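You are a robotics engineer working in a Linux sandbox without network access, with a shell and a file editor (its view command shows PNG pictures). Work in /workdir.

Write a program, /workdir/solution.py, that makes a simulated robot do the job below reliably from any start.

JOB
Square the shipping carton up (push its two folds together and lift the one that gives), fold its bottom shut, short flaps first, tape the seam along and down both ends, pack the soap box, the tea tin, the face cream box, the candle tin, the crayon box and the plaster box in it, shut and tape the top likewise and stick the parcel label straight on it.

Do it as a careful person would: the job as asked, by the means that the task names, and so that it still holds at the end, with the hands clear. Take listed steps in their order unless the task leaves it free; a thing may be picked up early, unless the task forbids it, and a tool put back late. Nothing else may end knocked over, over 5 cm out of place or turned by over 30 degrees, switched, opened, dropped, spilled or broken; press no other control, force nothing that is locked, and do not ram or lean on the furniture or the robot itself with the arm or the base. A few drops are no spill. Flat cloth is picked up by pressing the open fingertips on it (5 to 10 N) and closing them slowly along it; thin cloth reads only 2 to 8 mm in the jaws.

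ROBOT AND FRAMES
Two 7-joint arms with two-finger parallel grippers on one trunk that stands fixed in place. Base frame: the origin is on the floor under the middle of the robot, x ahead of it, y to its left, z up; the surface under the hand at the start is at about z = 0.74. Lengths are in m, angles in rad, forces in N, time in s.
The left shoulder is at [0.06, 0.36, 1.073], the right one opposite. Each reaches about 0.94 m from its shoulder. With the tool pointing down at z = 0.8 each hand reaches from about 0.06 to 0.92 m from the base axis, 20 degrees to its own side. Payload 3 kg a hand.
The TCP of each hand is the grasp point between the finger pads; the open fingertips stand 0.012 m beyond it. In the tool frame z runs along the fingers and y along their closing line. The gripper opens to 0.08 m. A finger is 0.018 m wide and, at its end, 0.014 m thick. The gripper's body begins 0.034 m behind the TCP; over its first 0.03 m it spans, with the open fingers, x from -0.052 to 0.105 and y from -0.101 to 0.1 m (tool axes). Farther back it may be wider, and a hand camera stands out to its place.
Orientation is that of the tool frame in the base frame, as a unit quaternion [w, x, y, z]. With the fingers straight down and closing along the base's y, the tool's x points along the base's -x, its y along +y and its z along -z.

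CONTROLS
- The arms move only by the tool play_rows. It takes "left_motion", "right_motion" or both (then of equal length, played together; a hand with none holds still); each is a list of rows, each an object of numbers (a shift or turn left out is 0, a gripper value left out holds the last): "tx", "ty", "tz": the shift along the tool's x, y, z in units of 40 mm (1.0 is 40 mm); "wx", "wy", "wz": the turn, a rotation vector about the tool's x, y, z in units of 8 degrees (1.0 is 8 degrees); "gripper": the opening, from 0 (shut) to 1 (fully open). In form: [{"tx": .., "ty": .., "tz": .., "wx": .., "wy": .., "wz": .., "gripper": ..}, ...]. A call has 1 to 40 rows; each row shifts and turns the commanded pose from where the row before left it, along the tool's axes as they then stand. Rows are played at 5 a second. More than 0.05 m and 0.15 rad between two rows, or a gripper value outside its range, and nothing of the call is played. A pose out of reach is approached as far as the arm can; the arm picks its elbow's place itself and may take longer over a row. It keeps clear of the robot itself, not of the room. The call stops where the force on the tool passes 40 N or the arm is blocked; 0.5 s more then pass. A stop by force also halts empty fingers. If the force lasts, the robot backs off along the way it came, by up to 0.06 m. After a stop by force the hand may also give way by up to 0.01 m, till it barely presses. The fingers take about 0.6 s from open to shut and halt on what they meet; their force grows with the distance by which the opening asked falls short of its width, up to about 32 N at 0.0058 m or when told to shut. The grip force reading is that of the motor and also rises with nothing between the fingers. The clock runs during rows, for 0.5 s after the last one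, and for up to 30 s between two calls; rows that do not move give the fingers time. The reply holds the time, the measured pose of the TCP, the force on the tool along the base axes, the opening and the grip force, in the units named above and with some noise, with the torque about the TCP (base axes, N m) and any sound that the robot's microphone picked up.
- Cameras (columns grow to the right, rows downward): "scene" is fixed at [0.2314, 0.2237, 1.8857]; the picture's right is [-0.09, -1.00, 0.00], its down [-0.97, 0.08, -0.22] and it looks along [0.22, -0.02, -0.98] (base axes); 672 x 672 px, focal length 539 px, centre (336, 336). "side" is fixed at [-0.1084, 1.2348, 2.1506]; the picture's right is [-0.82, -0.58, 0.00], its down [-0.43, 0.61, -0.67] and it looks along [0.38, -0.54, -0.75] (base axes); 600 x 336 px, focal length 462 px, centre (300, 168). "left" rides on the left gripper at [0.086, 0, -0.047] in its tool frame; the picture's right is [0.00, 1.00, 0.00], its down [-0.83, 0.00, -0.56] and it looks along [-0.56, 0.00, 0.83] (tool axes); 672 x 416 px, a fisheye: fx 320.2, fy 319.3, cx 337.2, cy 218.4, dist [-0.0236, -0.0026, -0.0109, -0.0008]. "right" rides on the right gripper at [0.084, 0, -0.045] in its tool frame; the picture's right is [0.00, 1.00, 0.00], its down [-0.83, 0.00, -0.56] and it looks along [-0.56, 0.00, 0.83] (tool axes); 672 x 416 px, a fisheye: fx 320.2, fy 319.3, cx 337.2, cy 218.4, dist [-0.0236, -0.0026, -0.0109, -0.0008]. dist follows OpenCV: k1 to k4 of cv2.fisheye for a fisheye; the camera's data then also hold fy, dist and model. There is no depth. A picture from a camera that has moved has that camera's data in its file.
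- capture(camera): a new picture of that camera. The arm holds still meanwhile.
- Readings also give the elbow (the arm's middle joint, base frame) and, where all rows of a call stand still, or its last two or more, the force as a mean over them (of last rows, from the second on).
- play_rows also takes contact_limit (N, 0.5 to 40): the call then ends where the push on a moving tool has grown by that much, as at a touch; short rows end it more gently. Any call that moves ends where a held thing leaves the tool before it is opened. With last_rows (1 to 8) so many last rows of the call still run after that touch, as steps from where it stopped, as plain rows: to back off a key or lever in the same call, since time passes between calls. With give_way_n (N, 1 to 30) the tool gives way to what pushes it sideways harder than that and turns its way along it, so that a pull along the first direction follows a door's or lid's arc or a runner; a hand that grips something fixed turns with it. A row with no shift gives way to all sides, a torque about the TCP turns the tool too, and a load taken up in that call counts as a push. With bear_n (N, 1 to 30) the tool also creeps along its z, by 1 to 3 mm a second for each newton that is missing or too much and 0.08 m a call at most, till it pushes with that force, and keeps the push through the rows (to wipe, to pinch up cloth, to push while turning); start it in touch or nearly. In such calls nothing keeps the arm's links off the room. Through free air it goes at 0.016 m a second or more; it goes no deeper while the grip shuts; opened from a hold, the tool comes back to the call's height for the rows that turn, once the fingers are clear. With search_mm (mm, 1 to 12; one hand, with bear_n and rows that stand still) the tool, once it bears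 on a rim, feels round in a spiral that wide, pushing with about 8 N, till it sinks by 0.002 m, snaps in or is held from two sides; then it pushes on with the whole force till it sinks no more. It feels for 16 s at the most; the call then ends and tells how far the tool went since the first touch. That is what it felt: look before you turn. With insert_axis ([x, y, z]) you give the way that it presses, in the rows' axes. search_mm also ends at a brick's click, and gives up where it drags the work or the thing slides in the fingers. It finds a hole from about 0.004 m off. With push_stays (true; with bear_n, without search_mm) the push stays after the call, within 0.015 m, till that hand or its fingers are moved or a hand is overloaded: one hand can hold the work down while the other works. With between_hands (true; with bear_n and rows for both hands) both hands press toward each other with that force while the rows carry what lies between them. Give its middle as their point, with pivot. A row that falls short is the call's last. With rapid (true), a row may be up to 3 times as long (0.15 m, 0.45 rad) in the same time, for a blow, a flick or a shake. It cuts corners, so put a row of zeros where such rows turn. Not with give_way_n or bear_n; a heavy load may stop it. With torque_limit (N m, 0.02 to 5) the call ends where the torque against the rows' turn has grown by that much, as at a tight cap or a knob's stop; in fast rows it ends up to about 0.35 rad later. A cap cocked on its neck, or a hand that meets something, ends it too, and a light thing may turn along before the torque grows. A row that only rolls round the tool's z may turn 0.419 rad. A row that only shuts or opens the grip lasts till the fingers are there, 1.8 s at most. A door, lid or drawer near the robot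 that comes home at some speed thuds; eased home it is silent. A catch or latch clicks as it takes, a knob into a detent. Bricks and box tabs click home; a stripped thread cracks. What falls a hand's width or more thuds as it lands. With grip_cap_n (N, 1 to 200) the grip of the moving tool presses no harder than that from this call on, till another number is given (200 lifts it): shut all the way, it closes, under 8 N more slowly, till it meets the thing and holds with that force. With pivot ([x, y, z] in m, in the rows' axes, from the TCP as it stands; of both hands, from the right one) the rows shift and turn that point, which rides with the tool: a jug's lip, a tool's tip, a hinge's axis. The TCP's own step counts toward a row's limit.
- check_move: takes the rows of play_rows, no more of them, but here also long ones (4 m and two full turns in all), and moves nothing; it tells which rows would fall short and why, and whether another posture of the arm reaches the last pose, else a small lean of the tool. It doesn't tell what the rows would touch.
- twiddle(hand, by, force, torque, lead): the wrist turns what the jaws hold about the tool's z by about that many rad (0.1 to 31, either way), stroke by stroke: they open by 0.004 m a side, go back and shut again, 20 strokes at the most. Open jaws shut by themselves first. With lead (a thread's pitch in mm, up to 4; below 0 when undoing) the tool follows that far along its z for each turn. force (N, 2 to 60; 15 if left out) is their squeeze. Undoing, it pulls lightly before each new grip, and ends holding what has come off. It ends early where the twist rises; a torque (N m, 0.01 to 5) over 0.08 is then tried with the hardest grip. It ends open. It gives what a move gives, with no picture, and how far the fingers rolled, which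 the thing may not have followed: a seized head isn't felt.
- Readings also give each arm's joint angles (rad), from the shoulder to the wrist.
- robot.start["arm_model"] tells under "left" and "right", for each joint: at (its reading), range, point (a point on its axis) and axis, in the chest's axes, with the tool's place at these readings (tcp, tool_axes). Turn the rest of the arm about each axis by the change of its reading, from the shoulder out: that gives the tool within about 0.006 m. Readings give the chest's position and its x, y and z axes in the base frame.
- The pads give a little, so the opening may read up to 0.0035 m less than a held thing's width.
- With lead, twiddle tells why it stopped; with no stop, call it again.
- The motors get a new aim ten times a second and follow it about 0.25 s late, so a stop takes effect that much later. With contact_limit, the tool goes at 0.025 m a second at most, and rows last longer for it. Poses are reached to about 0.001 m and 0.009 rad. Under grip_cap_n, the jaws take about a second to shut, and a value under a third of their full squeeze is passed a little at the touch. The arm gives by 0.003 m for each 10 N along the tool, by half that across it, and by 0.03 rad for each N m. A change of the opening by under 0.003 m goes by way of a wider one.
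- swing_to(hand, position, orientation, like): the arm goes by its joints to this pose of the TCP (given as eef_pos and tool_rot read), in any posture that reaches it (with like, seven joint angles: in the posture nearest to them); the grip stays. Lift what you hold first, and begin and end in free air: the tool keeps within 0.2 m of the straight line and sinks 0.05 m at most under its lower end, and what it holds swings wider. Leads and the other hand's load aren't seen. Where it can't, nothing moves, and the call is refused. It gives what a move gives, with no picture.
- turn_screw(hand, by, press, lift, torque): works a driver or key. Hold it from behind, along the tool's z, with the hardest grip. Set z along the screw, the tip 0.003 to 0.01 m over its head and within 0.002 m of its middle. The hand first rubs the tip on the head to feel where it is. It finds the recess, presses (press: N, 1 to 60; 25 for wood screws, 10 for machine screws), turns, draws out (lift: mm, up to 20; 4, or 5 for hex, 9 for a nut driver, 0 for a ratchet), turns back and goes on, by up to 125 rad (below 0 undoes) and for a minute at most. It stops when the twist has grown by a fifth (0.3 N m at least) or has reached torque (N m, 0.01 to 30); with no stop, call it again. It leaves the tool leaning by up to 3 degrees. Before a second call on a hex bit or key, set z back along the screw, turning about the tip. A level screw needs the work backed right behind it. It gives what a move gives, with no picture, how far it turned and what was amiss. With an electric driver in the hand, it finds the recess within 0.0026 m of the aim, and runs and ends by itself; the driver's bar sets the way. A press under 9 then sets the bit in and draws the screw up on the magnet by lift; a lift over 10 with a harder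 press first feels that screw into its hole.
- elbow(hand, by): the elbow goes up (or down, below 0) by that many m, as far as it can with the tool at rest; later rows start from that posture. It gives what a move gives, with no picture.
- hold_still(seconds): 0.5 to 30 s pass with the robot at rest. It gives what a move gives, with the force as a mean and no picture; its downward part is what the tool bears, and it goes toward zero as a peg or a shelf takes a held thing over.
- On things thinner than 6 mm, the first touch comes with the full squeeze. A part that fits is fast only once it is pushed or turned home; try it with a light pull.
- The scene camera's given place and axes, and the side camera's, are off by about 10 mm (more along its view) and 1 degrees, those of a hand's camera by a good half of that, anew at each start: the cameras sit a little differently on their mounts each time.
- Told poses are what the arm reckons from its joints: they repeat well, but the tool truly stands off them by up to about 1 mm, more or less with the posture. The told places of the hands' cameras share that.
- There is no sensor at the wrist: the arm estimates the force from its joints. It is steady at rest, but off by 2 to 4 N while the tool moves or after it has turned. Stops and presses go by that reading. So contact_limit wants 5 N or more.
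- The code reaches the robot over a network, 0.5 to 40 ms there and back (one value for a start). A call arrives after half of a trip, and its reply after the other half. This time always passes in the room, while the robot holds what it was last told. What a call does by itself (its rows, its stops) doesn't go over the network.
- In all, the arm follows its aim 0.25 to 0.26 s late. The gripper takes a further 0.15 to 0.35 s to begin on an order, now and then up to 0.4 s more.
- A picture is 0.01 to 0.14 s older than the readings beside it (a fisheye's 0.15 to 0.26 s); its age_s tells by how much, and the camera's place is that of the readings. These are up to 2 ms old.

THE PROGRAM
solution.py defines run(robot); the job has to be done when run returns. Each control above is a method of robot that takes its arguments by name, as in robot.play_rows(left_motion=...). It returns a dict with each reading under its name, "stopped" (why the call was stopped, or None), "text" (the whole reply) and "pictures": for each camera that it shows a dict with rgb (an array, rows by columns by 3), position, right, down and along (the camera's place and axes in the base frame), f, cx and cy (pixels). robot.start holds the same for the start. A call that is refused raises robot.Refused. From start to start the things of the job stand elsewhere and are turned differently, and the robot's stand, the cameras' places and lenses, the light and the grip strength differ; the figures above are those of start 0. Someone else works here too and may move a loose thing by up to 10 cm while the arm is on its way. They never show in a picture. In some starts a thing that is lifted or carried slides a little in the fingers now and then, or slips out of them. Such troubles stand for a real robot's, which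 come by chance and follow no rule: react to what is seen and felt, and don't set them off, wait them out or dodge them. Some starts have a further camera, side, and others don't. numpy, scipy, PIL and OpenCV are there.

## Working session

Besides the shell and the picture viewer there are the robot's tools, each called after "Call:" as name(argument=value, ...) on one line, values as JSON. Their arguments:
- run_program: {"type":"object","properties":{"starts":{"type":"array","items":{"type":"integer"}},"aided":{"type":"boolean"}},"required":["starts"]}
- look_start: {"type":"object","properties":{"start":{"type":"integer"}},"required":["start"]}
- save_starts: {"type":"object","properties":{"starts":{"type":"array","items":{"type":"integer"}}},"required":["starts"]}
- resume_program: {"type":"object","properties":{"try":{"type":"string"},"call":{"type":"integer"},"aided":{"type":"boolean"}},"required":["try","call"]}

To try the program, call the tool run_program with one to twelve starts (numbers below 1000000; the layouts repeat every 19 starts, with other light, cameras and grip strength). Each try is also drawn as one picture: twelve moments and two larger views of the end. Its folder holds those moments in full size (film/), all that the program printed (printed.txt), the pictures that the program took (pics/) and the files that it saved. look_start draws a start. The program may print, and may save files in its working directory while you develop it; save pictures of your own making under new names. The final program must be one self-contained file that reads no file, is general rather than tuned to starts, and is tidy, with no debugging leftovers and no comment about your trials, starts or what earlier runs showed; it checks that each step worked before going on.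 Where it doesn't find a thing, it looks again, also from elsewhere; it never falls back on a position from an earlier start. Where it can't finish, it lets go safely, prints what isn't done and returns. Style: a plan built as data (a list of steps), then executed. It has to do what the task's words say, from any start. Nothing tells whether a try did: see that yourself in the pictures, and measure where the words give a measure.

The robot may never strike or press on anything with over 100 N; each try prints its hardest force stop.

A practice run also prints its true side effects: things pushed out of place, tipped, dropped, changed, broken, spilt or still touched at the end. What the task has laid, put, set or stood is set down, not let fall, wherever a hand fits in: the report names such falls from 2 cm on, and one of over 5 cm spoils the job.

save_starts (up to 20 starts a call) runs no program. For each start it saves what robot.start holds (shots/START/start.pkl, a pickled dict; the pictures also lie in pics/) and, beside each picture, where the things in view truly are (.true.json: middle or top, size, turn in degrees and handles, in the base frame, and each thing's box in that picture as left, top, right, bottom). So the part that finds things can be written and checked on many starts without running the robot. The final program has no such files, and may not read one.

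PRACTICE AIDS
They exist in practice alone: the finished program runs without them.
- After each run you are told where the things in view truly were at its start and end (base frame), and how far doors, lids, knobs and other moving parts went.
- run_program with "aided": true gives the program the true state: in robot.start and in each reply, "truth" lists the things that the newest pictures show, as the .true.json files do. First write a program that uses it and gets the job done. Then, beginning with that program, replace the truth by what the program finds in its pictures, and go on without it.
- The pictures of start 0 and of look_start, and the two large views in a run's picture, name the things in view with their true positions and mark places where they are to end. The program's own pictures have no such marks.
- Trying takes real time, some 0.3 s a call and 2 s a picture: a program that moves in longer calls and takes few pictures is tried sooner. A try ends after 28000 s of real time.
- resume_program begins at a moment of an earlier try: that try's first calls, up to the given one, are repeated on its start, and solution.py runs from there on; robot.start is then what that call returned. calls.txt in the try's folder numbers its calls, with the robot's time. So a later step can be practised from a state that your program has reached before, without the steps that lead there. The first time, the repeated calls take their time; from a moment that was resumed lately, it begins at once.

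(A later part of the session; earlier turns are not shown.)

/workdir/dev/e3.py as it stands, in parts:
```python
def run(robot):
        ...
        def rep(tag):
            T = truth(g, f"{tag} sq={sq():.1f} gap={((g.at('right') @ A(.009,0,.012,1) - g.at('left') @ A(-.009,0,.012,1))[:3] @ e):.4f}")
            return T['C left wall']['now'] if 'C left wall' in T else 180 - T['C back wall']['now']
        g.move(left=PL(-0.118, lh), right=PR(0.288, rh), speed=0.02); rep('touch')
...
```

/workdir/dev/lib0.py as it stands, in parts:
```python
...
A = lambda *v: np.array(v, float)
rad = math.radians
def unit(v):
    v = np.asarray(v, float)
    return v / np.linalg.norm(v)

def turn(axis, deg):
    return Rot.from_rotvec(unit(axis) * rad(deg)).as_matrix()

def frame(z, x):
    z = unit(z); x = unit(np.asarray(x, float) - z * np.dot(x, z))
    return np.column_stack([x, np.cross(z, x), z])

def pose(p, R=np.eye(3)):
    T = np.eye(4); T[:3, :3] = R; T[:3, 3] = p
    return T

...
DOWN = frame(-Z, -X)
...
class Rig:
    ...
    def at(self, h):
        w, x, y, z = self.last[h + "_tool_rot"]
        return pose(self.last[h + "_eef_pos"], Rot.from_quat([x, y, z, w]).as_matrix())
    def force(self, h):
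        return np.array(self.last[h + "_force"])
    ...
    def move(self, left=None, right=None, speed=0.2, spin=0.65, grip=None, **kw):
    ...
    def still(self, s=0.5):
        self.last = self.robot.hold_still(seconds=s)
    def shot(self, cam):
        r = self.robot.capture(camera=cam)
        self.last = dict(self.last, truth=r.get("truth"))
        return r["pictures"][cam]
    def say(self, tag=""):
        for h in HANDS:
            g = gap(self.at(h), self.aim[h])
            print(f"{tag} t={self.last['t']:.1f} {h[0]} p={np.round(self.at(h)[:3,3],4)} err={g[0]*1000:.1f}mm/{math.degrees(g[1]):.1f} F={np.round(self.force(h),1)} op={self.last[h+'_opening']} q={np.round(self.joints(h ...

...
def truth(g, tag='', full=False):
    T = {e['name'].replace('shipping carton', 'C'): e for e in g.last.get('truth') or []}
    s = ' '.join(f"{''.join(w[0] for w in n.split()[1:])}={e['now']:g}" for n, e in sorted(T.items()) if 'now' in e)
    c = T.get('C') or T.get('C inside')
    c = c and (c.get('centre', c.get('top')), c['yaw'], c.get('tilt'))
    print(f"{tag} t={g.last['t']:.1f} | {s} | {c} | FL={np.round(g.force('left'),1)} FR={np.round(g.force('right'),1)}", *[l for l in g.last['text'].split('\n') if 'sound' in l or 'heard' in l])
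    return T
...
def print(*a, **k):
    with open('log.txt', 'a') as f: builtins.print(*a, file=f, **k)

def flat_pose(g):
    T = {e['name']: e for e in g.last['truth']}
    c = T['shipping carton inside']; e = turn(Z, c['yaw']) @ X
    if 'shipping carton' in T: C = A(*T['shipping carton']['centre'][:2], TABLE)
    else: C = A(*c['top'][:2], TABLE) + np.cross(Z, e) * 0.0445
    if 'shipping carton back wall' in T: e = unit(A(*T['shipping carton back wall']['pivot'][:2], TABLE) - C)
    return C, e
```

```bash
/workdir/dev/last
```

```text
00:43:39
/workdir/runs/007_start13
 t=6.2 l p=[0.5821 0.4102 1.0023] err=1.0mm/0.5 F=[ 2.2 -1.3 -2.2] op=0.0801 q=[-0.13  0.01  0.04  2.24 -0.    0.88 -1.66]
 t=6.2 r p=[0.5838 0.1254 0.7658] err=1.5mm/0.3 F=[-2.9 -3.4 12. ] op=0.0801 q=[ 0.67  0.93  0.1   1.45 -0.12  0.76  0.81]
dragged t=8.1 | bbf=0 btf=0 bw=178 fbf=0.1 ftf=0 lbf=0 lw=2 | ([0.55, 0.265, 0.742], -90.0, 0) | FL=[ 2.2 -1.7 -1.1] FR=[ 3.9 -6.3 12.5]
 t=8.1 l p=[0.5823 0.4098 1.0024] err=0.8mm/0.5 F=[ 2.2 -1.7 -1.1] op=0.0801 q=[-0.13  0.01  0.04  2.24 -0.    0.88 -1.66]
 t=8.1 r p=[0.5472 0.1844 0.7656] err=3.5mm/0.1 F=[ 3.9 -6.3 12.5] op=0.0801 q=[ 0.77  0.99  0.1   1.35 -0.12  0.81  0.91]
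up t=9.3 | bbf=0 btf=0 bw=178 fbf=0.1 ftf=0 lbf=0 lw=2 | ([0.55, 0.265, 0.742], -90.0, 0) | FL=[ 1.8 -3.2 -2.2] FR=[ 0.9 -0.5 -3. ]
 t=9.3 l p=[0.5826 0.4101 1.002 ] err=0.4mm/0.3 F=[ 1.8 -3.2 -2.2] op=0.0801 q=[-0.13  0.01  0.04  2.24 -0.    0.88 -1.66]
 t=9.3 r p=[0.5429 0.1851 0.8575] err=9.2mm/0.3 F=[ 0.9 -0.5 -3. ] op=0.0801 q=[ 0.76  0.81  0.11  1.42 -0.1   0.92  0.9 ]
 t=14.6 l p=[0.5505 0.4038 0.7542] err=0.7mm/0.4 F=[ 0.5 -1.3 -3.1] op=0.0304 q=[-0.24  0.51  0.14  2.35  0.34  0.32 -2.02]
 t=14.6 r p=[ 0.5439 -0.0421  0.754 ] err=7.2mm/0.4 F=[-0.5  1.5  4.2] op=0.0294 q=[ 0.6   0.64 -0.    2.11  0.48  0.33  1.72]
STOP stopped in row 3 (right hand): the force on the tool passed its limit at 40 N (the readings are from after the stop); the commanded pose is now the measured one
touch sq=0.4 gap=0.4107 t=15.9 | bbf=0 bw=178 ftf=0 lbf=0 ltf=0 lw=2 | ([0.55, 0.263, 0.742], -90.0, 0) | FL=[ 1.2 -1.3 -2. ] FR=[ 0.3  0.6 -2.2]
lift sq=7.2 gap=0.4092 t=17.6 | bbf=0 bw=178 ftf=0 lbf=0 ltf=0 lw=2 | ([0.551, 0.266, 0.746], -90.0, 2) | FL=[-0.4  5.1 -0.8] FR=[ 0.7 -6.5 -5.9]
0.284 sq=8.0 gap=0.4085 t=18.3 | bbf=0 bw=178 ftf=0 lbf=0 ltf=0 lw=2 | ([0.551, 0.266, 0.746], -90.0, 2) | FL=[ 1.4  5.2 -1.4] FR=[ 0.5 -8.1 -5.4]
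0.282 sq=9.7 gap=0.4084 t=19.1 | bbf=0 bw=173.3 ftf=0 lbf=0 ltf=0 lw=6.7 | ([0.551, 0.267, 0.742], -90.0, 0) | FL=[ 2.3  7.3 -1.7] FR=[ 0.3 -9.2 -4.2]
0.280 sq=11.7 gap=0.4084 t=19.8 | bbf=0 bw=173.4 ftf=0 lbf=0 ltf=0 lw=6.6 | ([0.551, 0.268, 0.742], -90.0, 0) | FL=[ 1.3  9.1 -1. ] FR=[  0.5 -11.6  -3.9]
0.278 sq=14.1 gap=0.4078 t=20.5 | bbf=0 bw=173.3 ftf=0 lbf=0 ltf=0 lw=6.7 | ([0.551, 0.269, 0.742], -90.0, 0) | FL=[ 1.2 11.6 -2. ] FR=[  0.1 -13.7  -3.5]
0.276 sq=16.2 gap=0.4079 t=21.2 | bbf=0 bw=173.2 ftf=0 lbf=0 ltf=0 lw=6.8 | ([0.551, 0.27, 0.742], -90.0, 0) | FL=[ 1.9 13.4 -2.8] FR=[  0.  -16.1  -3.5]
0.274 sq=17.9 gap=0.4080 t=22.0 | bbf=0 bw=173.3 ftf=0 lbf=0 ltf=0 lw=6.7 | ([0.551, 0.271, 0.742], -90.0, 0) | FL=[ 3.6 15.8 -3.3] FR=[  0.4 -17.1  -3.1]
0.272 sq=20.6 gap=0.4079 t=22.7 | bbf=0 bw=173.4 fbf=0.1 ftf=0 lbf=0 ltf=0 lw=6.6 | ([0.551, 0.272, 0.742], -90.0, 0) | FL=[ 3.9 18.8 -3.3] FR=[  0.1 -19.6  -3.2]
0.270 sq=22.9 gap=0.4079 t=23.4 | bbf=0 bw=173.3 fbf=0.1 ftf=0 lbf=0 ltf=0 lw=6.7 | ([0.552, 0.273, 0.742], -90.0, 0) | FL=[ 3.4 21.2 -2.3] FR=[  0.3 -21.7  -2.9]
0.268 sq=24.9 gap=0.4078 t=24.2 | bbf=0 bw=173.3 fbf=0.1 ftf=0 lbf=0 ltf=0 lw=6.7 | ([0.552, 0.274, 0.742], -90.0, 0) | FL=[ 2.5 22.7 -3.4] FR=[  0.8 -24.2  -1.9]
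0.266 sq=28.9 gap=0.4073 t=24.9 | bbf=0 bw=173.3 fbf=0.1 ftf=0 lbf=0 ltf=0 lw=6.7 | ([0.552, 0.275, 0.742], -90.0, 0) | FL=[ 1.9 27.4 -3. ] FR=[  0.5 -27.5  -2. ]
 t=30.6 l p=[0.5514 0.4027 0.7526] err=0.7mm/0.2 F=[ 2.3  0.5 -1. ] op=0.0304 q=[-0.16  0.51  0.07  2.36  0.2   0.29 -1.86]
 t=30.6 r p=[ 0.5508 -0.0449  0.7563] err=0.9mm/0.3 F=[ 0.3  0.8 -4.1] op=0.0296 q=[0.5  0.64 0.08 2.1  0.6  0.3  1.58]
touch sq=3.0 gap=0.4100 t=31.7 | bw=178 fbf=0.1 ftf=0 lbf=0 ltf=0 lw=2 | ([0.551, 0.265, 0.742], -90.0, 0) | FL=[ 2.2  1.8 -2.5] FR=[ 0.1 -3.8 -2.6]
lift sq=6.5 gap=0.4096 t=33.1 | bw=178 fbf=0.1 ftf=0 lbf=0 ltf=0 lw=2 | ([0.551, 0.266, 0.746], -90.0, 2) | FL=[ 1.3  6.4 -2.2] FR=[ 1.3 -6.4 -4.8]
0.284 sq=8.3 gap=0.4094 t=33.8 | bw=178 fbf=0.1 ftf=0 lbf=0 ltf=0 lw=2 | ([0.551, 0.266, 0.746], -90.0, 2) | FL=[ 1.   8.4 -1.6] FR=[ 1.  -8.  -4.3]
0.282 sq=10.3 gap=0.4094 t=34.5 | bw=178 fbf=0.1 ftf=0 lbf=0 ltf=0 lw=2 | ([0.551, 0.267, 0.746], -90.0, 2) | FL=[ 1.8 10.  -2.6] FR=[  0.8 -10.4  -4.1]
0.280 sq=12.7 gap=0.4094 t=35.2 | bw=178 fbf=0.1 ftf=0 lbf=0 ltf=0 lw=2 | ([0.551, 0.268, 0.746], -90.0, 2) | FL=[ 2.4 11.9 -2.9] FR=[  0.4 -13.3  -4.1]
0.278 sq=13.8 gap=0.4092 t=36.0 | bw=178 fbf=0.1 ftf=0 lbf=0 ltf=0 lw=2 | ([0.551, 0.269, 0.746], -90.0, 2) | FL=[ 2.2 12.5 -4.3] FR=[ -0.2 -14.7  -4.5]
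0.276 sq=16.0 gap=0.4095 t=36.7 | bw=178 fbf=0.1 ftf=0 lbf=0 ltf=0 lw=2 | ([0.551, 0.27, 0.746], -90.0, 2) | FL=[ 2.3 14.7 -3.3] FR=[  0.1 -17.   -4.4]
0.274 sq=17.6 gap=0.4090 t=37.4 | bw=176.6 fbf=0.1 ftf=0 lbf=0 ltf=0 lw=3.4 | ([0.551, 0.271, 0.744], -90.0, 1) | FL=[ 2.  16.3 -5.3] FR=[  0.1 -18.7  -4.6]
0.272 sq=20.1 gap=0.4087 t=38.1 | bw=173.3 fbf=0.1 ftf=0 lbf=0 ltf=0 lw=6.7 | ([0.551, 0.271, 0.742], -90.0, 0) | FL=[ 1.8 19.7 -3.9] FR=[  0.7 -20.3  -3.8]
0.270 sq=22.4 gap=0.4090 t=38.9 | bw=173.3 fbf=0.1 ftf=0 lbf=0 ltf=0 lw=6.7 | ([0.552, 0.272, 0.742], -90.0, 0) | FL=[ 1.4 21.8 -3.9] FR=[  0.4 -22.7  -2.6]
0.268 sq=24.9 gap=0.4087 t=39.6 | bw=173.3 fbf=0.1 ftf=0 lbf=0 ltf=0 lw=6.7 | ([0.552, 0.273, 0.742], -90.0, 0) | FL=[ 1.1 24.4 -2.9] FR=[  0.3 -25.2  -2.2]
0.266 sq=26.4 gap=0.4090 t=40.3 | bw=173.4 fbf=0.1 ftf=0 lbf=0 ltf=0 lw=6.6 | ([0.552, 0.274, 0.742], -90.0, 0) | FL=[ 1.  25.5 -3.5] FR=[  0.5 -27.1  -1.6]
0.264 sq=29.0 gap=0.4087 t=41.1 | btf=0 bw=173.4 fbf=0.1 ftf=0 lbf=0 ltf=0 lw=6.6 | ([0.552, 0.275, 0.742], -90.0, 0) | FL=[ 1.4 28.6 -3.9] FR=[  0.5 -29.2  -1.5]
 t=47.4 l p=[0.5519 0.4028 0.7534] err=0.6mm/0.2 F=[ 1.3 -1.4 -2.2] op=0.0304 q=[-0.26  0.52  0.16  2.35  0.3   0.32 -1.99]
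 t=47.4 r p=[ 0.5505 -0.0412  0.7561] err=0.7mm/0.2 F=[ 1.5  0.9 -2.6] op=0.0296 q=[ 1.17  0.79 -0.56  1.95  0.44  0.65  1.93]
touch sq=5.7 gap=0.4112 t=48.5 | bbf=0 btf=0 bw=178 lbf=0 ltf=0 lw=2 | ([0.551, 0.265, 0.742], -90.0, 0) | FL=[ 1.6  4.1 -1.9] FR=[ 1.6 -5.  -2.4]
lift sq=7.3 gap=0.4108 t=49.8 | bbf=0 btf=0 bw=178 lbf=0 ltf=0 lw=2 | ([0.551, 0.265, 0.746], -90.0, 2) | FL=[ 2.   4.8 -2.6] FR=[ 0.7 -7.5 -4.4]
0.284 sq=10.0 gap=0.4106 t=50.6 | bbf=0 btf=0 bw=178 lbf=0 ltf=0 lw=2 | ([0.551, 0.266, 0.746], -90.0, 2) | FL=[ 2.5  7.6 -3.5] FR=[  0.8 -10.1  -4.2]
0.282 sq=13.3 gap=0.4109 t=51.3 | bbf=0 btf=0 bw=178 lbf=0 ltf=0 lw=2 | ([0.551, 0.267, 0.746], -90.0, 2) | FL=[ 2.2 11.3 -3. ] FR=[  1.4 -13.   -4.2]
0.280 sq=13.7 gap=0.4103 t=52.0 | bbf=0 btf=0 bw=173.4 lbf=0 ltf=0 lw=6.6 | ([0.551, 0.267, 0.742], -90.0, 0) | FL=[ 1.3 10.7 -4. ] FR=[  1.7 -14.5  -3.2]
0.278 sq=16.0 gap=0.4101 t=52.8 | bbf=0 btf=0 bw=173.4 lbf=0 ltf=0 lw=6.6 | ([0.551, 0.268, 0.742], -90.0, 0) | FL=[ 1.7 14.  -4. ] FR=[  1.8 -15.7  -3.4]
0.276 sq=18.3 gap=0.4103 t=53.5 | bbf=0 btf=0 bw=173.5 lbf=0 ltf=0 lw=6.5 | ([0.551, 0.269, 0.742], -90.0, 0) | FL=[ 0.8 16.5 -3.7] FR=[  1.7 -17.9  -3. ]
0.274 sq=20.6 gap=0.4100 t=54.2 | bbf=0 btf=0 bw=173.5 ftf=0.1 lbf=0 ltf=0 lw=6.5 | ([0.552, 0.27, 0.742], -90.0, 0) | FL=[ 1.7 18.6 -3.4] FR=[  1.8 -20.3  -2.6]
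0.272 sq=22.3 gap=0.4099 t=54.9 | bbf=0 btf=0 bw=173.4 ftf=0.1 lbf=0 ltf=0 lw=6.6 | ([0.552, 0.271, 0.742], -90.0, 0) | FL=[ 2.3 19.9 -4.6] FR=[  1.6 -22.4  -2.7]
0.270 sq=24.3 gap=0.4100 t=55.7 | bbf=0 btf=0 bw=173.8 ftf=0.1 lbf=0 ltf=0 lw=6.2 | ([0.552, 0.272, 0.742], -90.0, 0) | FL=[ 1.6 21.3 -3.2] FR=[  1.3 -24.9  -2.1]
0.268 sq=27.0 gap=0.4103 t=56.4 | bbf=0 btf=0 bw=173.8 ftf=0.1 lbf=0 ltf=0 lw=6.2 | ([0.552, 0.273, 0.742], -90.0, 0) | FL=[ 1.8 24.5 -4.6] FR=[  1.3 -27.1  -2. ]
0.266 sq=29.1 gap=0.4101 t=57.1 | bbf=0 btf=0 bw=173.7 ftf=0.1 lbf=0 ltf=0 lw=6.3 | ([0.552, 0.274, 0.742], -90.0, 0) | FL=[ 1.8 25.8 -5.1] FR=[  0.8 -30.1  -1.6]
```

```bash
cd /workdir/dev
head -12 ../runs/007_start13/calls.txt
cat > e5.py <<'EOF'
def run(robot):
    g = Rig(robot)
    ll, lh, rl, rh = 10, .0035, 0, 0.003
    C, e = flat_pose(g); n = np.cross(Z, e)
    def PL(s, h, ll=10): return pose(C + e * s + Z * h, turn(n, -ll) @ frame(-Z, -e)) @ pose([0.009, 0, -0.012])
    def PR(s, h, rl=-5): return pose(C + e * s + Z * h, turn(n, rl) @ frame(-Z, -e)) @ pose([-0.009, 0, -0.012])
    g.move(left=PL(-0.128, 0.06), right=PR(0.298, 0.06), grip={'left': 0.03, 'right': 0.03})
    g.move(left=PL(-0.128, lh), right=PR(0.298, rh), speed=0.1); g.say()
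    f0 = g.force('left') - g.force('right')
    def sq(): return -(g.force('left') - g.force('right') - f0) @ e / 2
    def rep(tag):
        T = truth(g, f"{tag} sq={sq():.1f}")
        return T['C left wall']['now'] if 'C left wall' in T else 180 - T['C back wall']['now']
    g.move(left=PL(-0.116, lh), right=PR(0.286, rh), speed=0.02); rep('touch')
    g.move(left=PL(-0.111, lh), right=PR(0.281, rh + 0.02), speed=0.02); a = rep('lift')
    def arc(a, x=0): return PR(0.12 + 0.17 * math.cos(rad(a)) + 0.0035 * math.sin(rad(a)) + x, rh + 0.17 * (math.sin(rad(a)) - math.sin(rad(2))) - min(0.012, max(0, a - 20) * 0.0006))
    g.move(left=PL(-0.118, lh), right=arc(15, -0.002), speed=0.03); rep('15')
    prev = 15
    for a in (25, 35, 25, 15, 35, 50, 60, 50, 40, 30, 20, 40, 60, 70, 75, 80):
        g.move(right=[arc(b) for b in np.linspace(prev, a, 4)[1:]], speed=0.08); prev = a
        rep(f'arc {a}')
        if sq() > 10: break
    g.shot('scene'); g.shot('side')
EOF
cat lib0.py e5.py > ../solution.py
```

```text
1 3.2 s play_rows
2 4.5 s play_rows
3 6.2 s play_rows
4 8.1 s play_rows
5 9.3 s play_rows
6 12.4 s play_rows
7 13.5 s play_rows
8 14.6 s hold_still
9 15.9 s play_rows
10 17.6 s play_rows
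11 18.3 s play_rows
12 19.1 s play_rows
```

Call:
resume_program(try="007_start13", call=5, aided=true)

```text
start 13: the program ran to its end; ended at 19 s after 8 calls; force stops 0; side effects: parcel right is still touched; parcel left is still touched; picture: runs/008_start13/film.png
truly, at the start (base frame, m): shipping carton middle [0.583, 0.21, 0.742], turned -90.0 degrees; soap box middle [0.805, 0.63, 0.758], turned -57.0 degrees; shipping carton inside top [0.538, 0.21, 0.828], turned -90.0 degrees; tea tin middle [0.855, 0.544, 0.765], turned -40.0 degrees; face cream box middle [0.905, 0.457, 0.765], turned -64.0 degrees; candle tin middle [0.731, 0.587, 0.761], turned -95.0 degrees; crayon box middle [0.781, 0.5, 0.754], turned -62.0 degrees; plaster box middle [0.831, 0.414, 0.757], turned -56.0 degrees; parcel label middle [0.632, -0.33, 0.815], turned -90.0 degrees; shipping carton back top flap middle [0.677, 0.04, 0.752], turned to 0.0 degrees (shut 90.0, open 0.0); shipping carton back wall middle [0.583, 0.04, 0.752], turned to 178.0 degrees (shut 90.0, open 0.0); shipping carton left bottom flap middle [0.493, 0.245, 0.749], turned to 0.0 degrees (shut 90.0, open 0.0); blue tape gun middle [0.598, -0.175, 0.769], turned 0.0 degrees; shipping carton left wall middle [0.583, 0.245, 0.749], turned to 2.0 degrees (shut 90.0, open 0.0); shipping carton back bottom flap middle [0.489, 0.04, 0.752], turned to 0.0 degrees (shut 90.0, open 0.0); shipping carton front bottom flap middle [0.489, 0.21, 0.742], turned to 0.0 degrees (shut 90.0, open 0.0)
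truly, at the end (base frame, m): shipping carton middle [0.55, 0.267, 0.75], turned -90.0 degrees; soap box middle [0.805, 0.63, 0.758], turned -57.0 degrees; shipping carton inside top [0.506, 0.273, 0.837], turned -90.0 degrees; tea tin middle [0.855, 0.544, 0.765], turned -40.0 degrees; face cream box middle [0.905, 0.457, 0.765], turned -64.0 degrees; candle tin middle [0.731, 0.587, 0.761], turned -95.0 degrees; crayon box middle [0.781, 0.5, 0.754], turned -62.0 degrees; plaster box middle [0.831, 0.414, 0.757], turned -56.0 degrees; parcel label middle [0.632, -0.33, 0.815], turned -90.0 degrees; shipping carton left wall middle [0.551, 0.306, 0.771], turned to 13.4 degrees (shut 90.0, open 0.0); shipping carton left top flap middle [0.64, 0.306, 0.771], turned to 0.0 degrees (shut 90.0, open 0.0); shipping carton left bottom flap middle [0.461, 0.307, 0.771], turned to 0.0 degrees (shut 90.0, open 0.0); shipping carton back wall middle [0.55, 0.105, 0.806], turned to 166.6 degrees (shut 90.0, open 0.0); shipping carton back top flap middle [0.644, 0.105, 0.806], turned to 0.0 degrees (shut 90.0, open 0.0); shipping carton back bottom flap middle [0.456, 0.106, 0.806], turned to 0.0 degrees (shut 90.0, open 0.0); shipping carton front top flap middle [0.644, 0.267, 0.75], turned to 0.0 degrees (shut 90.0, open 0.0)
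truly, parts that move: shipping carton back top flap turns from 90 (shut) to 0 (open) degrees: 0 at the start, 0 to 0 on the way, 0 at the end; shipping carton back wall turns from 90 (shut) to 0 (open) degrees: 178 at the start, 166.6 to 178 on the way, 166.6 at the end; shipping carton left bottom flap turns from 90 (shut) to 0 (open) degrees: 0 at the start, 0 to 0 on the way, 0 at the end; shipping carton left wall turns from 90 (shut) to 0 (open) degrees: 2 at the start, 2 to 13.4 on the way, 13.4 at the end; shipping carton back bottom flap turns from 90 (shut) to 0 (open) degrees: 0 at the start, 0 to 0 on the way, 0 at the end; shipping carton front bottom flap turns from 90 (shut) to 0 (open) degrees: 0 at the start, 0 to 0.1 on the way, 0.1 at the end; shipping carton front top flap turns from 90 (shut) to 0 (open) degrees: 0 at the start, 0 to 0 on the way, 0 at the end; shipping carton left top flap turns from 90 (shut) to 0 (open) degrees: 0 at the start, 0 to 0 on the way, 0 at the end
```

```bash
/workdir/dev/last
```

```text
00:45:56
/workdir/runs/008_start13
 t=13.5 l p=[0.5503 0.4037 0.7544] err=1.0mm/0.3 F=[ 0.6 -2.5 -2.7] op=0.0304 q=[-0.24  0.51  0.13  2.35  0.35  0.33 -2.03]
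 t=13.5 r p=[ 0.5484 -0.0407  0.7568] err=1.2mm/0.5 F=[ 1.6  1.6 -2.7] op=0.0296 q=[ 1.07  0.74 -0.46  1.99  0.45  0.58  1.89]
touch sq=9.9 t=14.7 | bbf=0 btf=0 bw=178 lbf=0 ltf=0 lw=2 | ([0.55, 0.265, 0.742], -90.0, 0) | FL=[ 1.   8.1 -2.6] FR=[ 2.2 -7.6 -1.5]
lift sq=19.1 t=16.4 | bbf=0 btf=0 bw=171.5 lbf=0 ltf=0 lw=8.5 | ([0.55, 0.263, 0.742], -90.0, 0) | FL=[ 3.5 16.8 -3.7] FR=[  0.7 -17.3  -3. ]
15 sq=6.7 t=17.7 | bbf=0 btf=0 bw=169.7 ftf=0 lbf=0 ltf=0 lw=10.3 | ([0.55, 0.265, 0.746], -90.0, 2) | FL=[ 0.9  3.4 -4.1] FR=[ 0.7 -5.8 -4.7]
arc 25 sq=10.7 t=18.8 | bbf=0 btf=0 bw=166.8 ftf=0 lbf=0 ltf=0 lw=13.2 | ([0.55, 0.267, 0.751], -90.0, 4) | FL=[ 1.9  8.1 -4.8] FR=[ 1.2 -9.1 -2.9]
```

```bash
cd /workdir/dev; python3 - <<'EOF'
s=open('e5.py').read()
i=s.index("    def arc(")
s=s[:i]+'''    def arc(a, x=0): return PR(0.12 + 0.17 * math.cos(rad(a)) + 0.0035 * math.sin(rad(a)) + x, 0.0095 + 0.17 * (math.sin(rad(a)) - math.sin(rad(2))), -np.interp(a, [0, 40], [5, 17])) @ pose([0, 0, 0.007])
    prev = 9
    for a, x in ((20, -.007), (30, -.004), (40, 0), (50, .002), (60, .002), (60, .006), (55, .008), (50, .008), (45, .008), (40, .008), (35, .008), (30, .008), (25, .008), (40, .002), (60, .002), (70, .002), (75, .002), (80, .002), (85, .002), (90, .002)):
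        g.move(right=[arc(b, x) for b in np.linspace(prev, a, 4)[1:]], speed=0.08); prev = a
        rep(f'arc {a} {x}')
        if sq() > 22: break
    g.shot('scene'); g.shot('side')
'''
open('e5.py','w').write(s)
EOF
cat lib0.py e5.py > ../solution.py
```

```text
(no output)
```

Call:
resume_program(try="007_start13", call=5, aided=true)

```text
start 13: the program ran to its end; ended at 40 s after 26 calls; force stops 0; side effects: parcel right is still touched; parcel left is still touched; picture: runs/009_start13/film.png
truly, at the start (base frame, m): shipping carton middle [0.583, 0.21, 0.742], turned -90.0 degrees; soap box middle [0.805, 0.63, 0.758], turned -57.0 degrees; shipping carton inside top [0.538, 0.21, 0.828], turned -90.0 degrees; tea tin middle [0.855, 0.544, 0.765], turned -40.0 degrees; face cream box middle [0.905, 0.457, 0.765], turned -64.0 degrees; candle tin middle [0.731, 0.587, 0.761], turned -95.0 degrees; crayon box middle [0.781, 0.5, 0.754], turned -62.0 degrees; plaster box middle [0.831, 0.414, 0.757], turned -56.0 degrees; parcel label middle [0.632, -0.33, 0.815], turned -90.0 degrees; shipping carton back top flap middle [0.677, 0.04, 0.752], turned to 0.0 degrees (shut 90.0, open 0.0); shipping carton back wall middle [0.583, 0.04, 0.752], turned to 178.0 degrees (shut 90.0, open 0.0); shipping carton left bottom flap middle [0.493, 0.245, 0.749], turned to 0.0 degrees (shut 90.0, open 0.0); blue tape gun middle [0.598, -0.175, 0.769], turned 0.0 degrees; shipping carton left wall middle [0.583, 0.245, 0.749], turned to 2.0 degrees (shut 90.0, open 0.0); shipping carton back bottom flap middle [0.489, 0.04, 0.752], turned to 0.0 degrees (shut 90.0, open 0.0); shipping carton front bottom flap middle [0.489, 0.21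, 0.742], turned to 0.0 degrees (shut 90.0, open 0.0)
truly, at the end (base frame, m): shipping carton middle [0.552, 0.201, 0.749], turned -90.0 degrees; soap box middle [0.805, 0.63, 0.758], turned -57.0 degrees; shipping carton inside top [0.507, 0.201, 0.836], turned -90.0 degrees; tea tin middle [0.855, 0.544, 0.765], turned -40.0 degrees; face cream box middle [0.905, 0.457, 0.765], turned -64.0 degrees; candle tin middle [0.731, 0.587, 0.761], turned -95.0 degrees; crayon box middle [0.781, 0.5, 0.754], turned -62.0 degrees; plaster box middle [0.831, 0.414, 0.757], turned -56.0 degrees; parcel label middle [0.632, -0.33, 0.815], turned -90.0 degrees; shipping carton left wall middle [0.551, 0.351, 0.83], turned to 109.3 degrees (shut 90.0, open 0.0); shipping carton left top flap middle [0.641, 0.351, 0.83], turned to 0.0 degrees (shut 90.0, open 0.0); shipping carton left bottom flap middle [0.462, 0.351, 0.83], turned to 0.0 degrees (shut 90.0, open 0.0); shipping carton right top flap middle [0.642, 0.108, 0.832], turned to -0.0 degrees (shut 90.0, open 0.0); shipping carton right bottom flap middle [0.462, 0.108, 0.832], turned to 0.0 degrees (shut 90.0, open 0.0); shipping carton back wall middle [0.551, 0.258, 0.913], turned to 70.7 degrees (shut 90.0, open 0.0); shipping carton back top flap middle [0.645, 0.258, 0.913], turned to 0.0 degrees (shut 90.0, open 0.0)
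truly, parts that move: shipping carton back top flap turns from 90 (shut) to 0 (open) degrees: 0 at the start, 0 to 0 on the way, 0 at the end; shipping carton back wall turns from 90 (shut) to 0 (open) degrees: 178 at the start, 70.7 to 178 on the way, 70.7 at the end; shipping carton left bottom flap turns from 90 (shut) to 0 (open) degrees: 0 at the start, 0 to 0 on the way, 0 at the end; shipping carton left wall turns from 90 (shut) to 0 (open) degrees: 2 at the start, 2 to 109.3 on the way, 109.3 at the end; shipping carton back bottom flap turns from 90 (shut) to 0 (open) degrees: 0 at the start, 0 to 0 on the way, 0 at the end; shipping carton front bottom flap turns from 90 (shut) to 0 (open) degrees: 0 at the start, 0 to 0.1 on the way, 0.1 at the end; shipping carton front top flap turns from 90 (shut) to 0 (open) degrees: 0 at the start, 0 to 0 on the way, 0 at the end; shipping carton left top flap turns from 90 (shut) to 0 (open) degrees: 0 at the start, 0 to 0 on the way, 0 at the end
```

```bash
/workdir/dev/last
```

```text
00:49:09
/workdir/runs/009_start13
 t=13.5 l p=[0.5503 0.4037 0.7544] err=1.0mm/0.3 F=[ 0.6 -2.5 -2.7] op=0.0304 q=[-0.24  0.51  0.13  2.35  0.35  0.33 -2.03]
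 t=13.5 r p=[ 0.5484 -0.0407  0.7568] err=1.2mm/0.5 F=[ 1.6  1.6 -2.7] op=0.0296 q=[ 1.07  0.74 -0.46  1.99  0.45  0.58  1.89]
touch sq=9.9 t=14.7 | bbf=0 btf=0 bw=178 lbf=0 ltf=0 lw=2 | ([0.55, 0.265, 0.742], -90.0, 0) | FL=[ 1.   8.1 -2.6] FR=[ 2.2 -7.6 -1.5]
lift sq=19.1 t=16.4 | bbf=0 btf=0 bw=171.5 lbf=0 ltf=0 lw=8.5 | ([0.55, 0.263, 0.742], -90.0, 0) | FL=[ 3.5 16.8 -3.7] FR=[  0.7 -17.3  -3. ]
arc 20 -0.007 sq=18.4 t=17.5 | bbf=0 btf=0 bw=159.9 ftf=0 lbf=0 ltf=0 lw=20.1 | ([0.55, 0.263, 0.742], -90.0, 0) | FL=[ 0.7 15.6 -4. ] FR=[  0.8 -17.1  -1.1]
arc 30 -0.004 sq=14.5 t=18.6 | bbf=0 btf=0 bw=149.6 ftf=0 lbf=0 ltf=0 lw=30.4 | ([0.55, 0.261, 0.742], -90.0, 0) | FL=[ 2.6 12.4 -3.6] FR=[  1.3 -12.5   0.5]
arc 40 0 sq=10.7 t=19.8 | bbf=0 btf=0 bw=139.5 ftf=0 lbf=0 ltf=0 lw=40.5 | ([0.55, 0.258, 0.742], -90.0, 0) | FL=[ 1.7  7.4 -4.2] FR=[ 2.2 -9.8  0.7]
arc 50 0.002 sq=9.5 t=20.9 | bbf=0 btf=0 bw=129.1 ftf=0 lbf=0 ltf=0 lw=50.9 | ([0.55, 0.257, 0.742], -90.0, 0) | FL=[ 0.3  5.9 -3.3] FR=[ 0.  -9.   2.5]
arc 60 0.002 sq=7.7 t=22.0 | bbf=0 btf=0 bw=118.7 ftf=0 lbf=0 ltf=0 lw=61.3 | ([0.55, 0.257, 0.742], -90.0, 0) | FL=[ 3.5  5.9 -4.6] FR=[ 0.5 -5.3  2.4]
arc 60 0.006 sq=4.8 t=23.1 | bbf=0 btf=0 bw=119.4 ftf=0 lbf=0 ltf=0 lw=60.6 | ([0.55, 0.255, 0.742], -90.0, 0) | FL=[ 2.9  3.3 -5.2] FR=[ 1.8 -2.2 -0.6]
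arc 55 0.008 sq=3.2 t=24.3 | bbf=0 btf=0 bw=124.7 ftf=0 lbf=0 ltf=0 lw=55.3 | ([0.55, 0.255, 0.742], -90.0, 0) | FL=[ 2.1  1.2 -2.9] FR=[ 1.8 -1.  -1.2]
arc 50 0.008 sq=3.4 t=25.4 | bbf=0 btf=0 bw=129.7 ftf=0 lbf=0 ltf=0 lw=50.3 | ([0.55, 0.255, 0.742], -90.0, 0) | FL=[ 2.3  2.6 -3.1] FR=[ 1.7  0.  -0.3]
arc 45 0.008 sq=3.5 t=26.5 | bbf=0 btf=0 bw=134.8 ftf=0 lbf=0 ltf=0 lw=45.2 | ([0.55, 0.255, 0.742], -90.0, 0) | FL=[ 1.9  1.3 -4.7] FR=[ 2.9 -1.7 -1.2]
arc 40 0.008 sq=3.6 t=27.6 | bbf=0 btf=0 bw=139.6 ftf=0 lbf=0 ltf=0 lw=40.4 | ([0.55, 0.255, 0.742], -90.0, 0) | FL=[ 1.   1.5 -4.2] FR=[ 1.8 -1.5 -1.4]
arc 35 0.008 sq=3.5 t=28.8 | bbf=0 btf=0 bw=144.5 ftf=0 lbf=0 ltf=0 lw=35.5 | ([0.55, 0.255, 0.742], -90.0, 0) | FL=[ 0.3  0.9 -4.3] FR=[ 1.2 -1.9 -1.3]
arc 30 0.008 sq=3.4 t=29.9 | bbf=0 btf=0 bw=149.7 ftf=0 lbf=0 ltf=0 lw=30.3 | ([0.55, 0.255, 0.742], -90.0, 0) | FL=[ 1.5  1.6 -2. ] FR=[ 0.9 -1.  -2.4]
arc 25 0.008 sq=2.1 t=31.0 | bbf=0 btf=0 bw=154.7 ftf=0 lbf=0 ltf=0 lw=25.3 | ([0.55, 0.255, 0.742], -90.0, 0) | FL=[ 3.1 -0.2 -3.8] FR=[ 0.1 -0.2 -3.4]
arc 40 0.002 sq=8.2 t=32.4 | bbf=0 btf=0 bw=139 ftf=0 lbf=0 ltf=0 lw=41 | ([0.55, 0.257, 0.742], -90.0, 0) | FL=[ 2.4  4.8 -2.3] FR=[ 1.1 -7.4  1.1]
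arc 60 0.002 sq=7.7 t=34.1 | bbf=0 btf=0 bw=118.5 ftf=0 lbf=0 ltf=0 lw=61.5 | ([0.55, 0.256, 0.742], -90.0, 0) | FL=[ 1.5  5.3 -3.7] FR=[ 0.  -6.   2.8]
arc 70 0.002 sq=16.2 t=35.2 | bbf=0 btf=0 bw=108.3 ftf=0 lbf=0 ltf=0 lw=71.7 | ([0.551, 0.252, 0.742], -90.0, 0) | FL=[ 1.4 14.7  1. ] FR=[  0.4 -13.5   4.4]
arc 75 0.002 sq=16.2 t=36.3 | bbf=0 btf=0 bw=100.3 ftf=0 lbf=0 ltf=0 lw=79.7 | ([0.551, 0.244, 0.742], -90.0, 0) | FL=[ 2.6 16.3  4.2] FR=[ -0.5 -11.9   5.8]
arc 80 0.002 sq=4.0 t=37.5 | bbf=0 btf=0 bw=83.8 ftf=0 lbf=0 ltf=0 lw=96.2 | ([0.55, 0.215, 0.742], -90.0, 0) | FL=[ 1.9  1.2 -0.5] FR=[ 0.6 -2.6 -1.4]
arc 85 0.002 sq=5.2 t=38.6 | bbf=0 btf=0 bw=73.9 ftf=0 lbf=0 ltf=0 lw=106.1 | ([0.55, 0.198, 0.746], -90.0, 1) | FL=[ 1.9  2.8 -4.4] FR=[ 0.8 -3.4 -2.5]
arc 90 0.002 sq=14.6 t=39.7 | bbf=0 btf=0 bw=70.8 ftf=0 lbf=0 ltf=0 lw=109.2 | ([0.552, 0.201, 0.749], -90.0, 0) | FL=[ 2.2 11.7 -3.7] FR=[  0.7 -13.4  -1.6]
```

```bash
cd /workdir/dev
tail -8 ../runs/009_start13/calls.txt
cat >> lib0.py <<'EOF'

def wall(g):
    T = {e['name'][16:]: e for e in g.last['truth']}
    for n in ('left wall', 'right wall'):
        if n in T: return T[n]['now']
    return 180 - T['back wall']['now']
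def shift(T, v): return pose(v) @ T
EOF
cat > e6.py <<'EOF'
def run(robot):
    g = Rig(robot); truth(g, 'start')
    e = -Y
    for i in range(6):
        g.move(right=shift(g.aim['right'], e * 0.02 - Z * 0.001), speed=0.06); truth(g, f'back {i}')
    g.move(right=shift(g.aim['right'], e * 0.01 + Z * 0.05), left=shift(g.aim['left'], -e * 0.01 + Z * 0.25)); truth(g, 'free')
    for i in range(3): g.still(2); truth(g, 'free')
    g.move(left=pose([0.4, 0.65, 1.05], DOWN))
    for top in (120, 150):
        a0 = wall(g)
        if a0 < 62: return
        C, e = flat_pose(g); n = np.cross(Z, e)
        def arc(a, d): return pose(C + e * (0.09 + 0.17 * math.cos(rad(a))) + Z * (0.007 + 0.012 + 0.17 * math.sin(rad(a)) - d), frame(-Z, turn(Z, -60) @ -X))
        g.move(right=[arc(a0, -0.03), arc(a0, 0.0)], grip={'right': 0.03}); truth(g, 'on top')
        prev = a0
        for a in list(np.linspace(a0, top, 4)[1:]) + list(np.linspace(top, top - 50, 6)[1:]):
            g.move(right=[arc(b, 0.005 if a > prev else 0) for b in np.linspace(prev, a, 5)[1:]], speed=0.08); prev = a
            truth(g, f'arc {a:.0f}')
        g.move(right=shift(g.aim['right'], Z * 0.05)); truth(g, 'free')
        for i in range(2): g.still(2); truth(g, 'free')
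EOF
cat lib0.py e6.py > ../solution.py
```

```text
24 34.1 s play_rows
25 35.2 s play_rows
26 36.3 s play_rows
27 37.5 s play_rows
28 38.6 s play_rows
29 39.7 s play_rows
30 39.7 s capture
31 39.8 s capture
```

Call:
resume_program(try="009_start13", call=28, aided=true)

```text
start 13: the program ran to its end; ended at 58 s after 11 calls; force stops 0; side effects: none; picture: runs/010_start13/film.png
truly, at the start (base frame, m): shipping carton middle [0.583, 0.21, 0.742], turned -90.0 degrees; soap box middle [0.805, 0.63, 0.758], turned -57.0 degrees; shipping carton inside top [0.538, 0.21, 0.828], turned -90.0 degrees; tea tin middle [0.855, 0.544, 0.765], turned -40.0 degrees; face cream box middle [0.905, 0.457, 0.765], turned -64.0 degrees; candle tin middle [0.731, 0.587, 0.761], turned -95.0 degrees; crayon box middle [0.781, 0.5, 0.754], turned -62.0 degrees; plaster box middle [0.831, 0.414, 0.757], turned -56.0 degrees; parcel label middle [0.632, -0.33, 0.815], turned -90.0 degrees; shipping carton back top flap middle [0.677, 0.04, 0.752], turned to 0.0 degrees (shut 90.0, open 0.0); shipping carton back wall middle [0.583, 0.04, 0.752], turned to 178.0 degrees (shut 90.0, open 0.0); shipping carton left bottom flap middle [0.493, 0.245, 0.749], turned to 0.0 degrees (shut 90.0, open 0.0); blue tape gun middle [0.598, -0.175, 0.769], turned 0.0 degrees; shipping carton left wall middle [0.583, 0.245, 0.749], turned to 2.0 degrees (shut 90.0, open 0.0); shipping carton back bottom flap middle [0.489, 0.04, 0.752], turned to 0.0 degrees (shut 90.0, open 0.0); shipping carton front bottom flap middle [0.489, 0.21, 0.742], turned to 0.0 degrees (shut 90.0, open 0.0)
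truly, at the end (base frame, m): shipping carton middle [0.55, 0.237, 0.742], turned -90.0 degrees; soap box middle [0.805, 0.63, 0.758], turned -57.0 degrees; shipping carton inside top [0.506, 0.237, 0.828], turned -90.0 degrees; tea tin middle [0.855, 0.544, 0.765], turned -40.0 degrees; face cream box middle [0.905, 0.457, 0.765], turned -64.0 degrees; candle tin middle [0.731, 0.587, 0.761], turned -95.0 degrees; crayon box middle [0.781, 0.5, 0.754], turned -62.0 degrees; plaster box middle [0.831, 0.414, 0.757], turned -56.0 degrees; parcel label middle [0.632, -0.33, 0.815], turned -90.0 degrees; shipping carton back wall middle [0.55, 0.097, 0.842], turned to 145.5 degrees (shut 90.0, open 0.0); shipping carton back top flap middle [0.644, 0.096, 0.842], turned to 0.0 degrees (shut 90.0, open 0.0); shipping carton back bottom flap middle [0.456, 0.097, 0.842], turned to 0.0 degrees (shut 90.0, open 0.0); blue tape gun middle [0.598, -0.175, 0.769], turned 0.0 degrees; shipping carton left wall middle [0.551, 0.288, 0.793], turned to 34.5 degrees (shut 90.0, open 0.0); shipping carton front top flap middle [0.644, 0.236, 0.742], turned to 0.0 degrees (shut 90.0, open 0.0); shipping carton front bottom flap middle [0.457, 0.237, 0.742], turned to 0.1 degrees (shut 90.0, open 0.0)
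truly, parts that move: shipping carton back top flap turns from 90 (shut) to 0 (open) degrees: 0 at the start, 0 to 0 on the way, 0 at the end; shipping carton back wall turns from 90 (shut) to 0 (open) degrees: 178 at the start, 73.9 to 178 on the way, 145.5 at the end; shipping carton left bottom flap turns from 90 (shut) to 0 (open) degrees: 0 at the start, 0 to 0 on the way, 0 at the end; shipping carton left wall turns from 90 (shut) to 0 (open) degrees: 2 at the start, 2 to 106.1 on the way, 34.5 at the end; shipping carton back bottom flap turns from 90 (shut) to 0 (open) degrees: 0 at the start, 0 to 0 on the way, 0 at the end; shipping carton front bottom flap turns from 90 (shut) to 0 (open) degrees: 0 at the start, 0 to 0.1 on the way, 0.1 at the end; shipping carton front top flap turns from 90 (shut) to 0 (open) degrees: 0 at the start, 0 to 0 on the way, 0 at the end; shipping carton left top flap turns from 90 (shut) to 0 (open) degrees: 0 at the start, 0 to 0 on the way, 0 at the end
```

```bash
/workdir/dev/last
```

```text
00:52:29
/workdir/runs/010_start13
start t=38.6 | bbf=0 btf=0 bw=73.9 ftf=0 lbf=0 ltf=0 lw=106.1 | ([0.55, 0.198, 0.746], -90.0, 1) | FL=[ 1.9  2.8 -4.4] FR=[ 0.8 -3.4 -2.5]
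back 0 t=39.5 | bbf=0 btf=0 bw=85.1 ftf=0 lbf=0 ltf=0 lw=94.9 | ([0.55, 0.214, 0.742], -90.0, 0) | FL=[ 0.7 -0.6 -2.1] FR=[ 1.7  0.2 -2.2]
back 1 t=41.2 | bbf=0 btf=0 bw=96.2 fbf=0.1 lbf=0 ltf=0 lw=83.8 | ([0.55, 0.227, 0.742], -90.0, 0) | FL=[-0.1 -0.7 -3.3] FR=[ 0.7  0.  -2.6]
back 2 t=42.9 | bbf=0 btf=0 bw=107 fbf=0.1 lbf=0 ltf=0 lw=73 | ([0.55, 0.236, 0.742], -90.0, 0) | FL=[ 2.7 -1.5 -2.8] FR=[ 1.2 -0.2 -3. ]
back 3 t=43.8 | bbf=0 btf=0 bw=141.4 fbf=0.1 lbf=0 ltf=0 lw=38.6 | ([0.55, 0.237, 0.742], -90.0, 0) | FL=[ 1.8 -0.4 -2.5] FR=[ 0.4  1.2 -2.4]
back 4 t=44.8 | bbf=0 btf=0 bw=145.5 fbf=0.1 lbf=0 ltf=0 lw=34.5 | ([0.55, 0.237, 0.742], -90.0, 0) | FL=[ 1.6 -1.7 -1.9] FR=[ 1.8  1.3 -4. ]
back 5 t=45.7 | bbf=0 btf=0 bw=145.5 fbf=0.1 lbf=0 ltf=0 lw=34.5 | ([0.55, 0.237, 0.742], -90.0, 0) | FL=[ 3.  -2.2 -4.6] FR=[ 1.5  0.8 -3.7]
free t=47.6 | bbf=0 btf=0 bw=145.5 lbf=0 ltf=0 lw=34.5 | ([0.55, 0.237, 0.742], -90.0, 0) | FL=[ 2.  -1.2 -2.1] FR=[ 1.5  1.2 -4.6]
free t=50.1 | bbf=0 btf=0 bw=145.5 lbf=0 ltf=0 lw=34.5 | ([0.55, 0.237, 0.742], -90.0, 0) | FL=[ 1.  -2.  -1.5] FR=[ 1.5  1.1 -4.1]
free t=52.6 | bbf=0 btf=0 bw=145.5 lbf=0 ltf=0 lw=34.5 | ([0.55, 0.237, 0.742], -90.0, 0) | FL=[ 1.2 -2.3 -2. ] FR=[ 1.6  1.2 -4.3]
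free t=55.2 | bbf=0 btf=0 bw=145.5 lbf=0 ltf=0 lw=34.5 | ([0.55, 0.237, 0.742], -90.0, 0) | FL=[ 1.7 -2.  -2.4] FR=[ 1.5  1.1 -4.2]
```

```bash
cd /workdir/dev
cat > e6.py <<'EOF'
def run(robot):
    g = Rig(robot); truth(g, 'start')
    C, e = flat_pose(g); e = -Y; n = np.cross(Z, e)
    a0 = wall(g)
    H = C + e * 0.12 + Z * 0.0035
    edge = (g.at('right') @ A(.009, 0, .012, 1))[:3]
    v = edge - H; v -= n * (v @ n); print(v)
    R = g.aim['right'][:3, :3]
    def arc(a, d): return pose(H + turn(n, a0 - a) @ (v - unit(v) * d), turn(n, min(12, (a - a0) * .3)) @ R) @ pose([-.009, 0, -.012])
    L0 = g.aim['left']
    g.move(right=[arc(a0 + 4, .008), arc(a0 + 12, .010)], left=[shift(L0, -e * .003), shift(L0, -e * .02)], speed=.04); truth(g, 'a')
    g.move(left=shift(L0, -e * .05 + Z * .1)); truth(g, 'left off')
    g.move(left=shift(L0, -e * .25 + Z * .25))
    prev = a0 + 12
    for a in (130, 145, 160, 168, 168, 160, 150, 140, 130, 120, 110, 100, 90):
        g.move(right=[arc(b, .010) for b in np.linspace(prev, a, 4)[1:]], speed=0.08); prev = a
        truth(g, f'arc {a:.0f}')
    g.move(right=shift(g.aim['right'], Z * 0.05 + e * .03)); truth(g, 'free')
    for i in range(2): g.still(2); truth(g, 'free')
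EOF
cat lib0.py e6.py > ../solution.py
```

```text
(no output)
```

Call:
resume_program(try="009_start13", call=28, aided=true)

```text
start 13: the program ran to its end; ended at 64 s after 19 calls; force stops 2, the hardest at 43 N; side effects: none; picture: runs/011_start13/film.png
truly, at the start (base frame, m): shipping carton middle [0.583, 0.21, 0.742], turned -90.0 degrees; soap box middle [0.805, 0.63, 0.758], turned -57.0 degrees; shipping carton inside top [0.538, 0.21, 0.828], turned -90.0 degrees; tea tin middle [0.855, 0.544, 0.765], turned -40.0 degrees; face cream box middle [0.905, 0.457, 0.765], turned -64.0 degrees; candle tin middle [0.731, 0.587, 0.761], turned -95.0 degrees; crayon box middle [0.781, 0.5, 0.754], turned -62.0 degrees; plaster box middle [0.831, 0.414, 0.757], turned -56.0 degrees; parcel label middle [0.632, -0.33, 0.815], turned -90.0 degrees; shipping carton back top flap middle [0.677, 0.04, 0.752], turned to 0.0 degrees (shut 90.0, open 0.0); shipping carton back wall middle [0.583, 0.04, 0.752], turned to 178.0 degrees (shut 90.0, open 0.0); shipping carton left bottom flap middle [0.493, 0.245, 0.749], turned to 0.0 degrees (shut 90.0, open 0.0); blue tape gun middle [0.598, -0.175, 0.769], turned 0.0 degrees; shipping carton left wall middle [0.583, 0.245, 0.749], turned to 2.0 degrees (shut 90.0, open 0.0); shipping carton back bottom flap middle [0.489, 0.04, 0.752], turned to 0.0 degrees (shut 90.0, open 0.0); shipping carton front bottom flap middle [0.489, 0.21, 0.742], turned to 0.0 degrees (shut 90.0, open 0.0)
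truly, at the end (base frame, m): shipping carton middle [0.546, 0.28, 0.742], turned -90.0 degrees; soap box middle [0.805, 0.63, 0.758], turned -57.0 degrees; tea tin middle [0.855, 0.544, 0.765], turned -40.0 degrees; face cream box middle [0.905, 0.457, 0.765], turned -64.0 degrees; candle tin middle [0.731, 0.587, 0.761], turned -95.0 degrees; crayon box middle [0.781, 0.5, 0.754], turned -62.0 degrees; plaster box middle [0.831, 0.414, 0.757], turned -56.0 degrees; parcel label middle [0.632, -0.33, 0.815], turned -90.0 degrees; shipping carton right wall middle [0.546, 0.144, 0.827], turned to 80.6 degrees (shut 90.0, open 0.0); shipping carton right top flap middle [0.636, 0.144, 0.827], turned to -0.0 degrees (shut 90.0, open 0.0); shipping carton right bottom flap middle [0.456, 0.144, 0.827], turned to 0.0 degrees (shut 90.0, open 0.0); shipping carton back wall middle [0.546, 0.252, 0.913], turned to 99.4 degrees (shut 90.0, open 0.0); shipping carton back top flap middle [0.64, 0.252, 0.913], turned to 0.0 degrees (shut 90.0, open 0.0); shipping carton back bottom flap middle [0.452, 0.252, 0.913], turned to 0.0 degrees (shut 90.0, open 0.0); blue tape gun middle [0.598, -0.175, 0.769], turned 0.0 degrees; shipping carton left wall middle [0.546, 0.388, 0.828], turned to 80.6 degrees (shut 90.0, open 0.0)
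truly, parts that move: shipping carton back top flap turns from 90 (shut) to 0 (open) degrees: 0 at the start, 0 to 0 on the way, 0 at the end; shipping carton back wall turns from 90 (shut) to 0 (open) degrees: 178 at the start, 45 to 178 on the way, 99.4 at the end; shipping carton left bottom flap turns from 90 (shut) to 0 (open) degrees: 0 at the start, 0 to 0 on the way, 0 at the end; shipping carton left wall turns from 90 (shut) to 0 (open) degrees: 2 at the start, 2 to 135 on the way, 80.6 at the end; shipping carton back bottom flap turns from 90 (shut) to 0 (open) degrees: 0 at the start, 0 to 0 on the way, 0 at the end; shipping carton front bottom flap turns from 90 (shut) to 0 (open) degrees: 0 at the start, 0 to 0.1 on the way, 0.1 at the end; shipping carton left top flap turns from 90 (shut) to 0 (open) degrees: 0 at the start, 0 to 0 on the way, 0 at the end; shipping carton right bottom flap turns from 90 (shut) to 0 (open) degrees: 0 at the start, 0 to 0 on the way, 0 at the end
```

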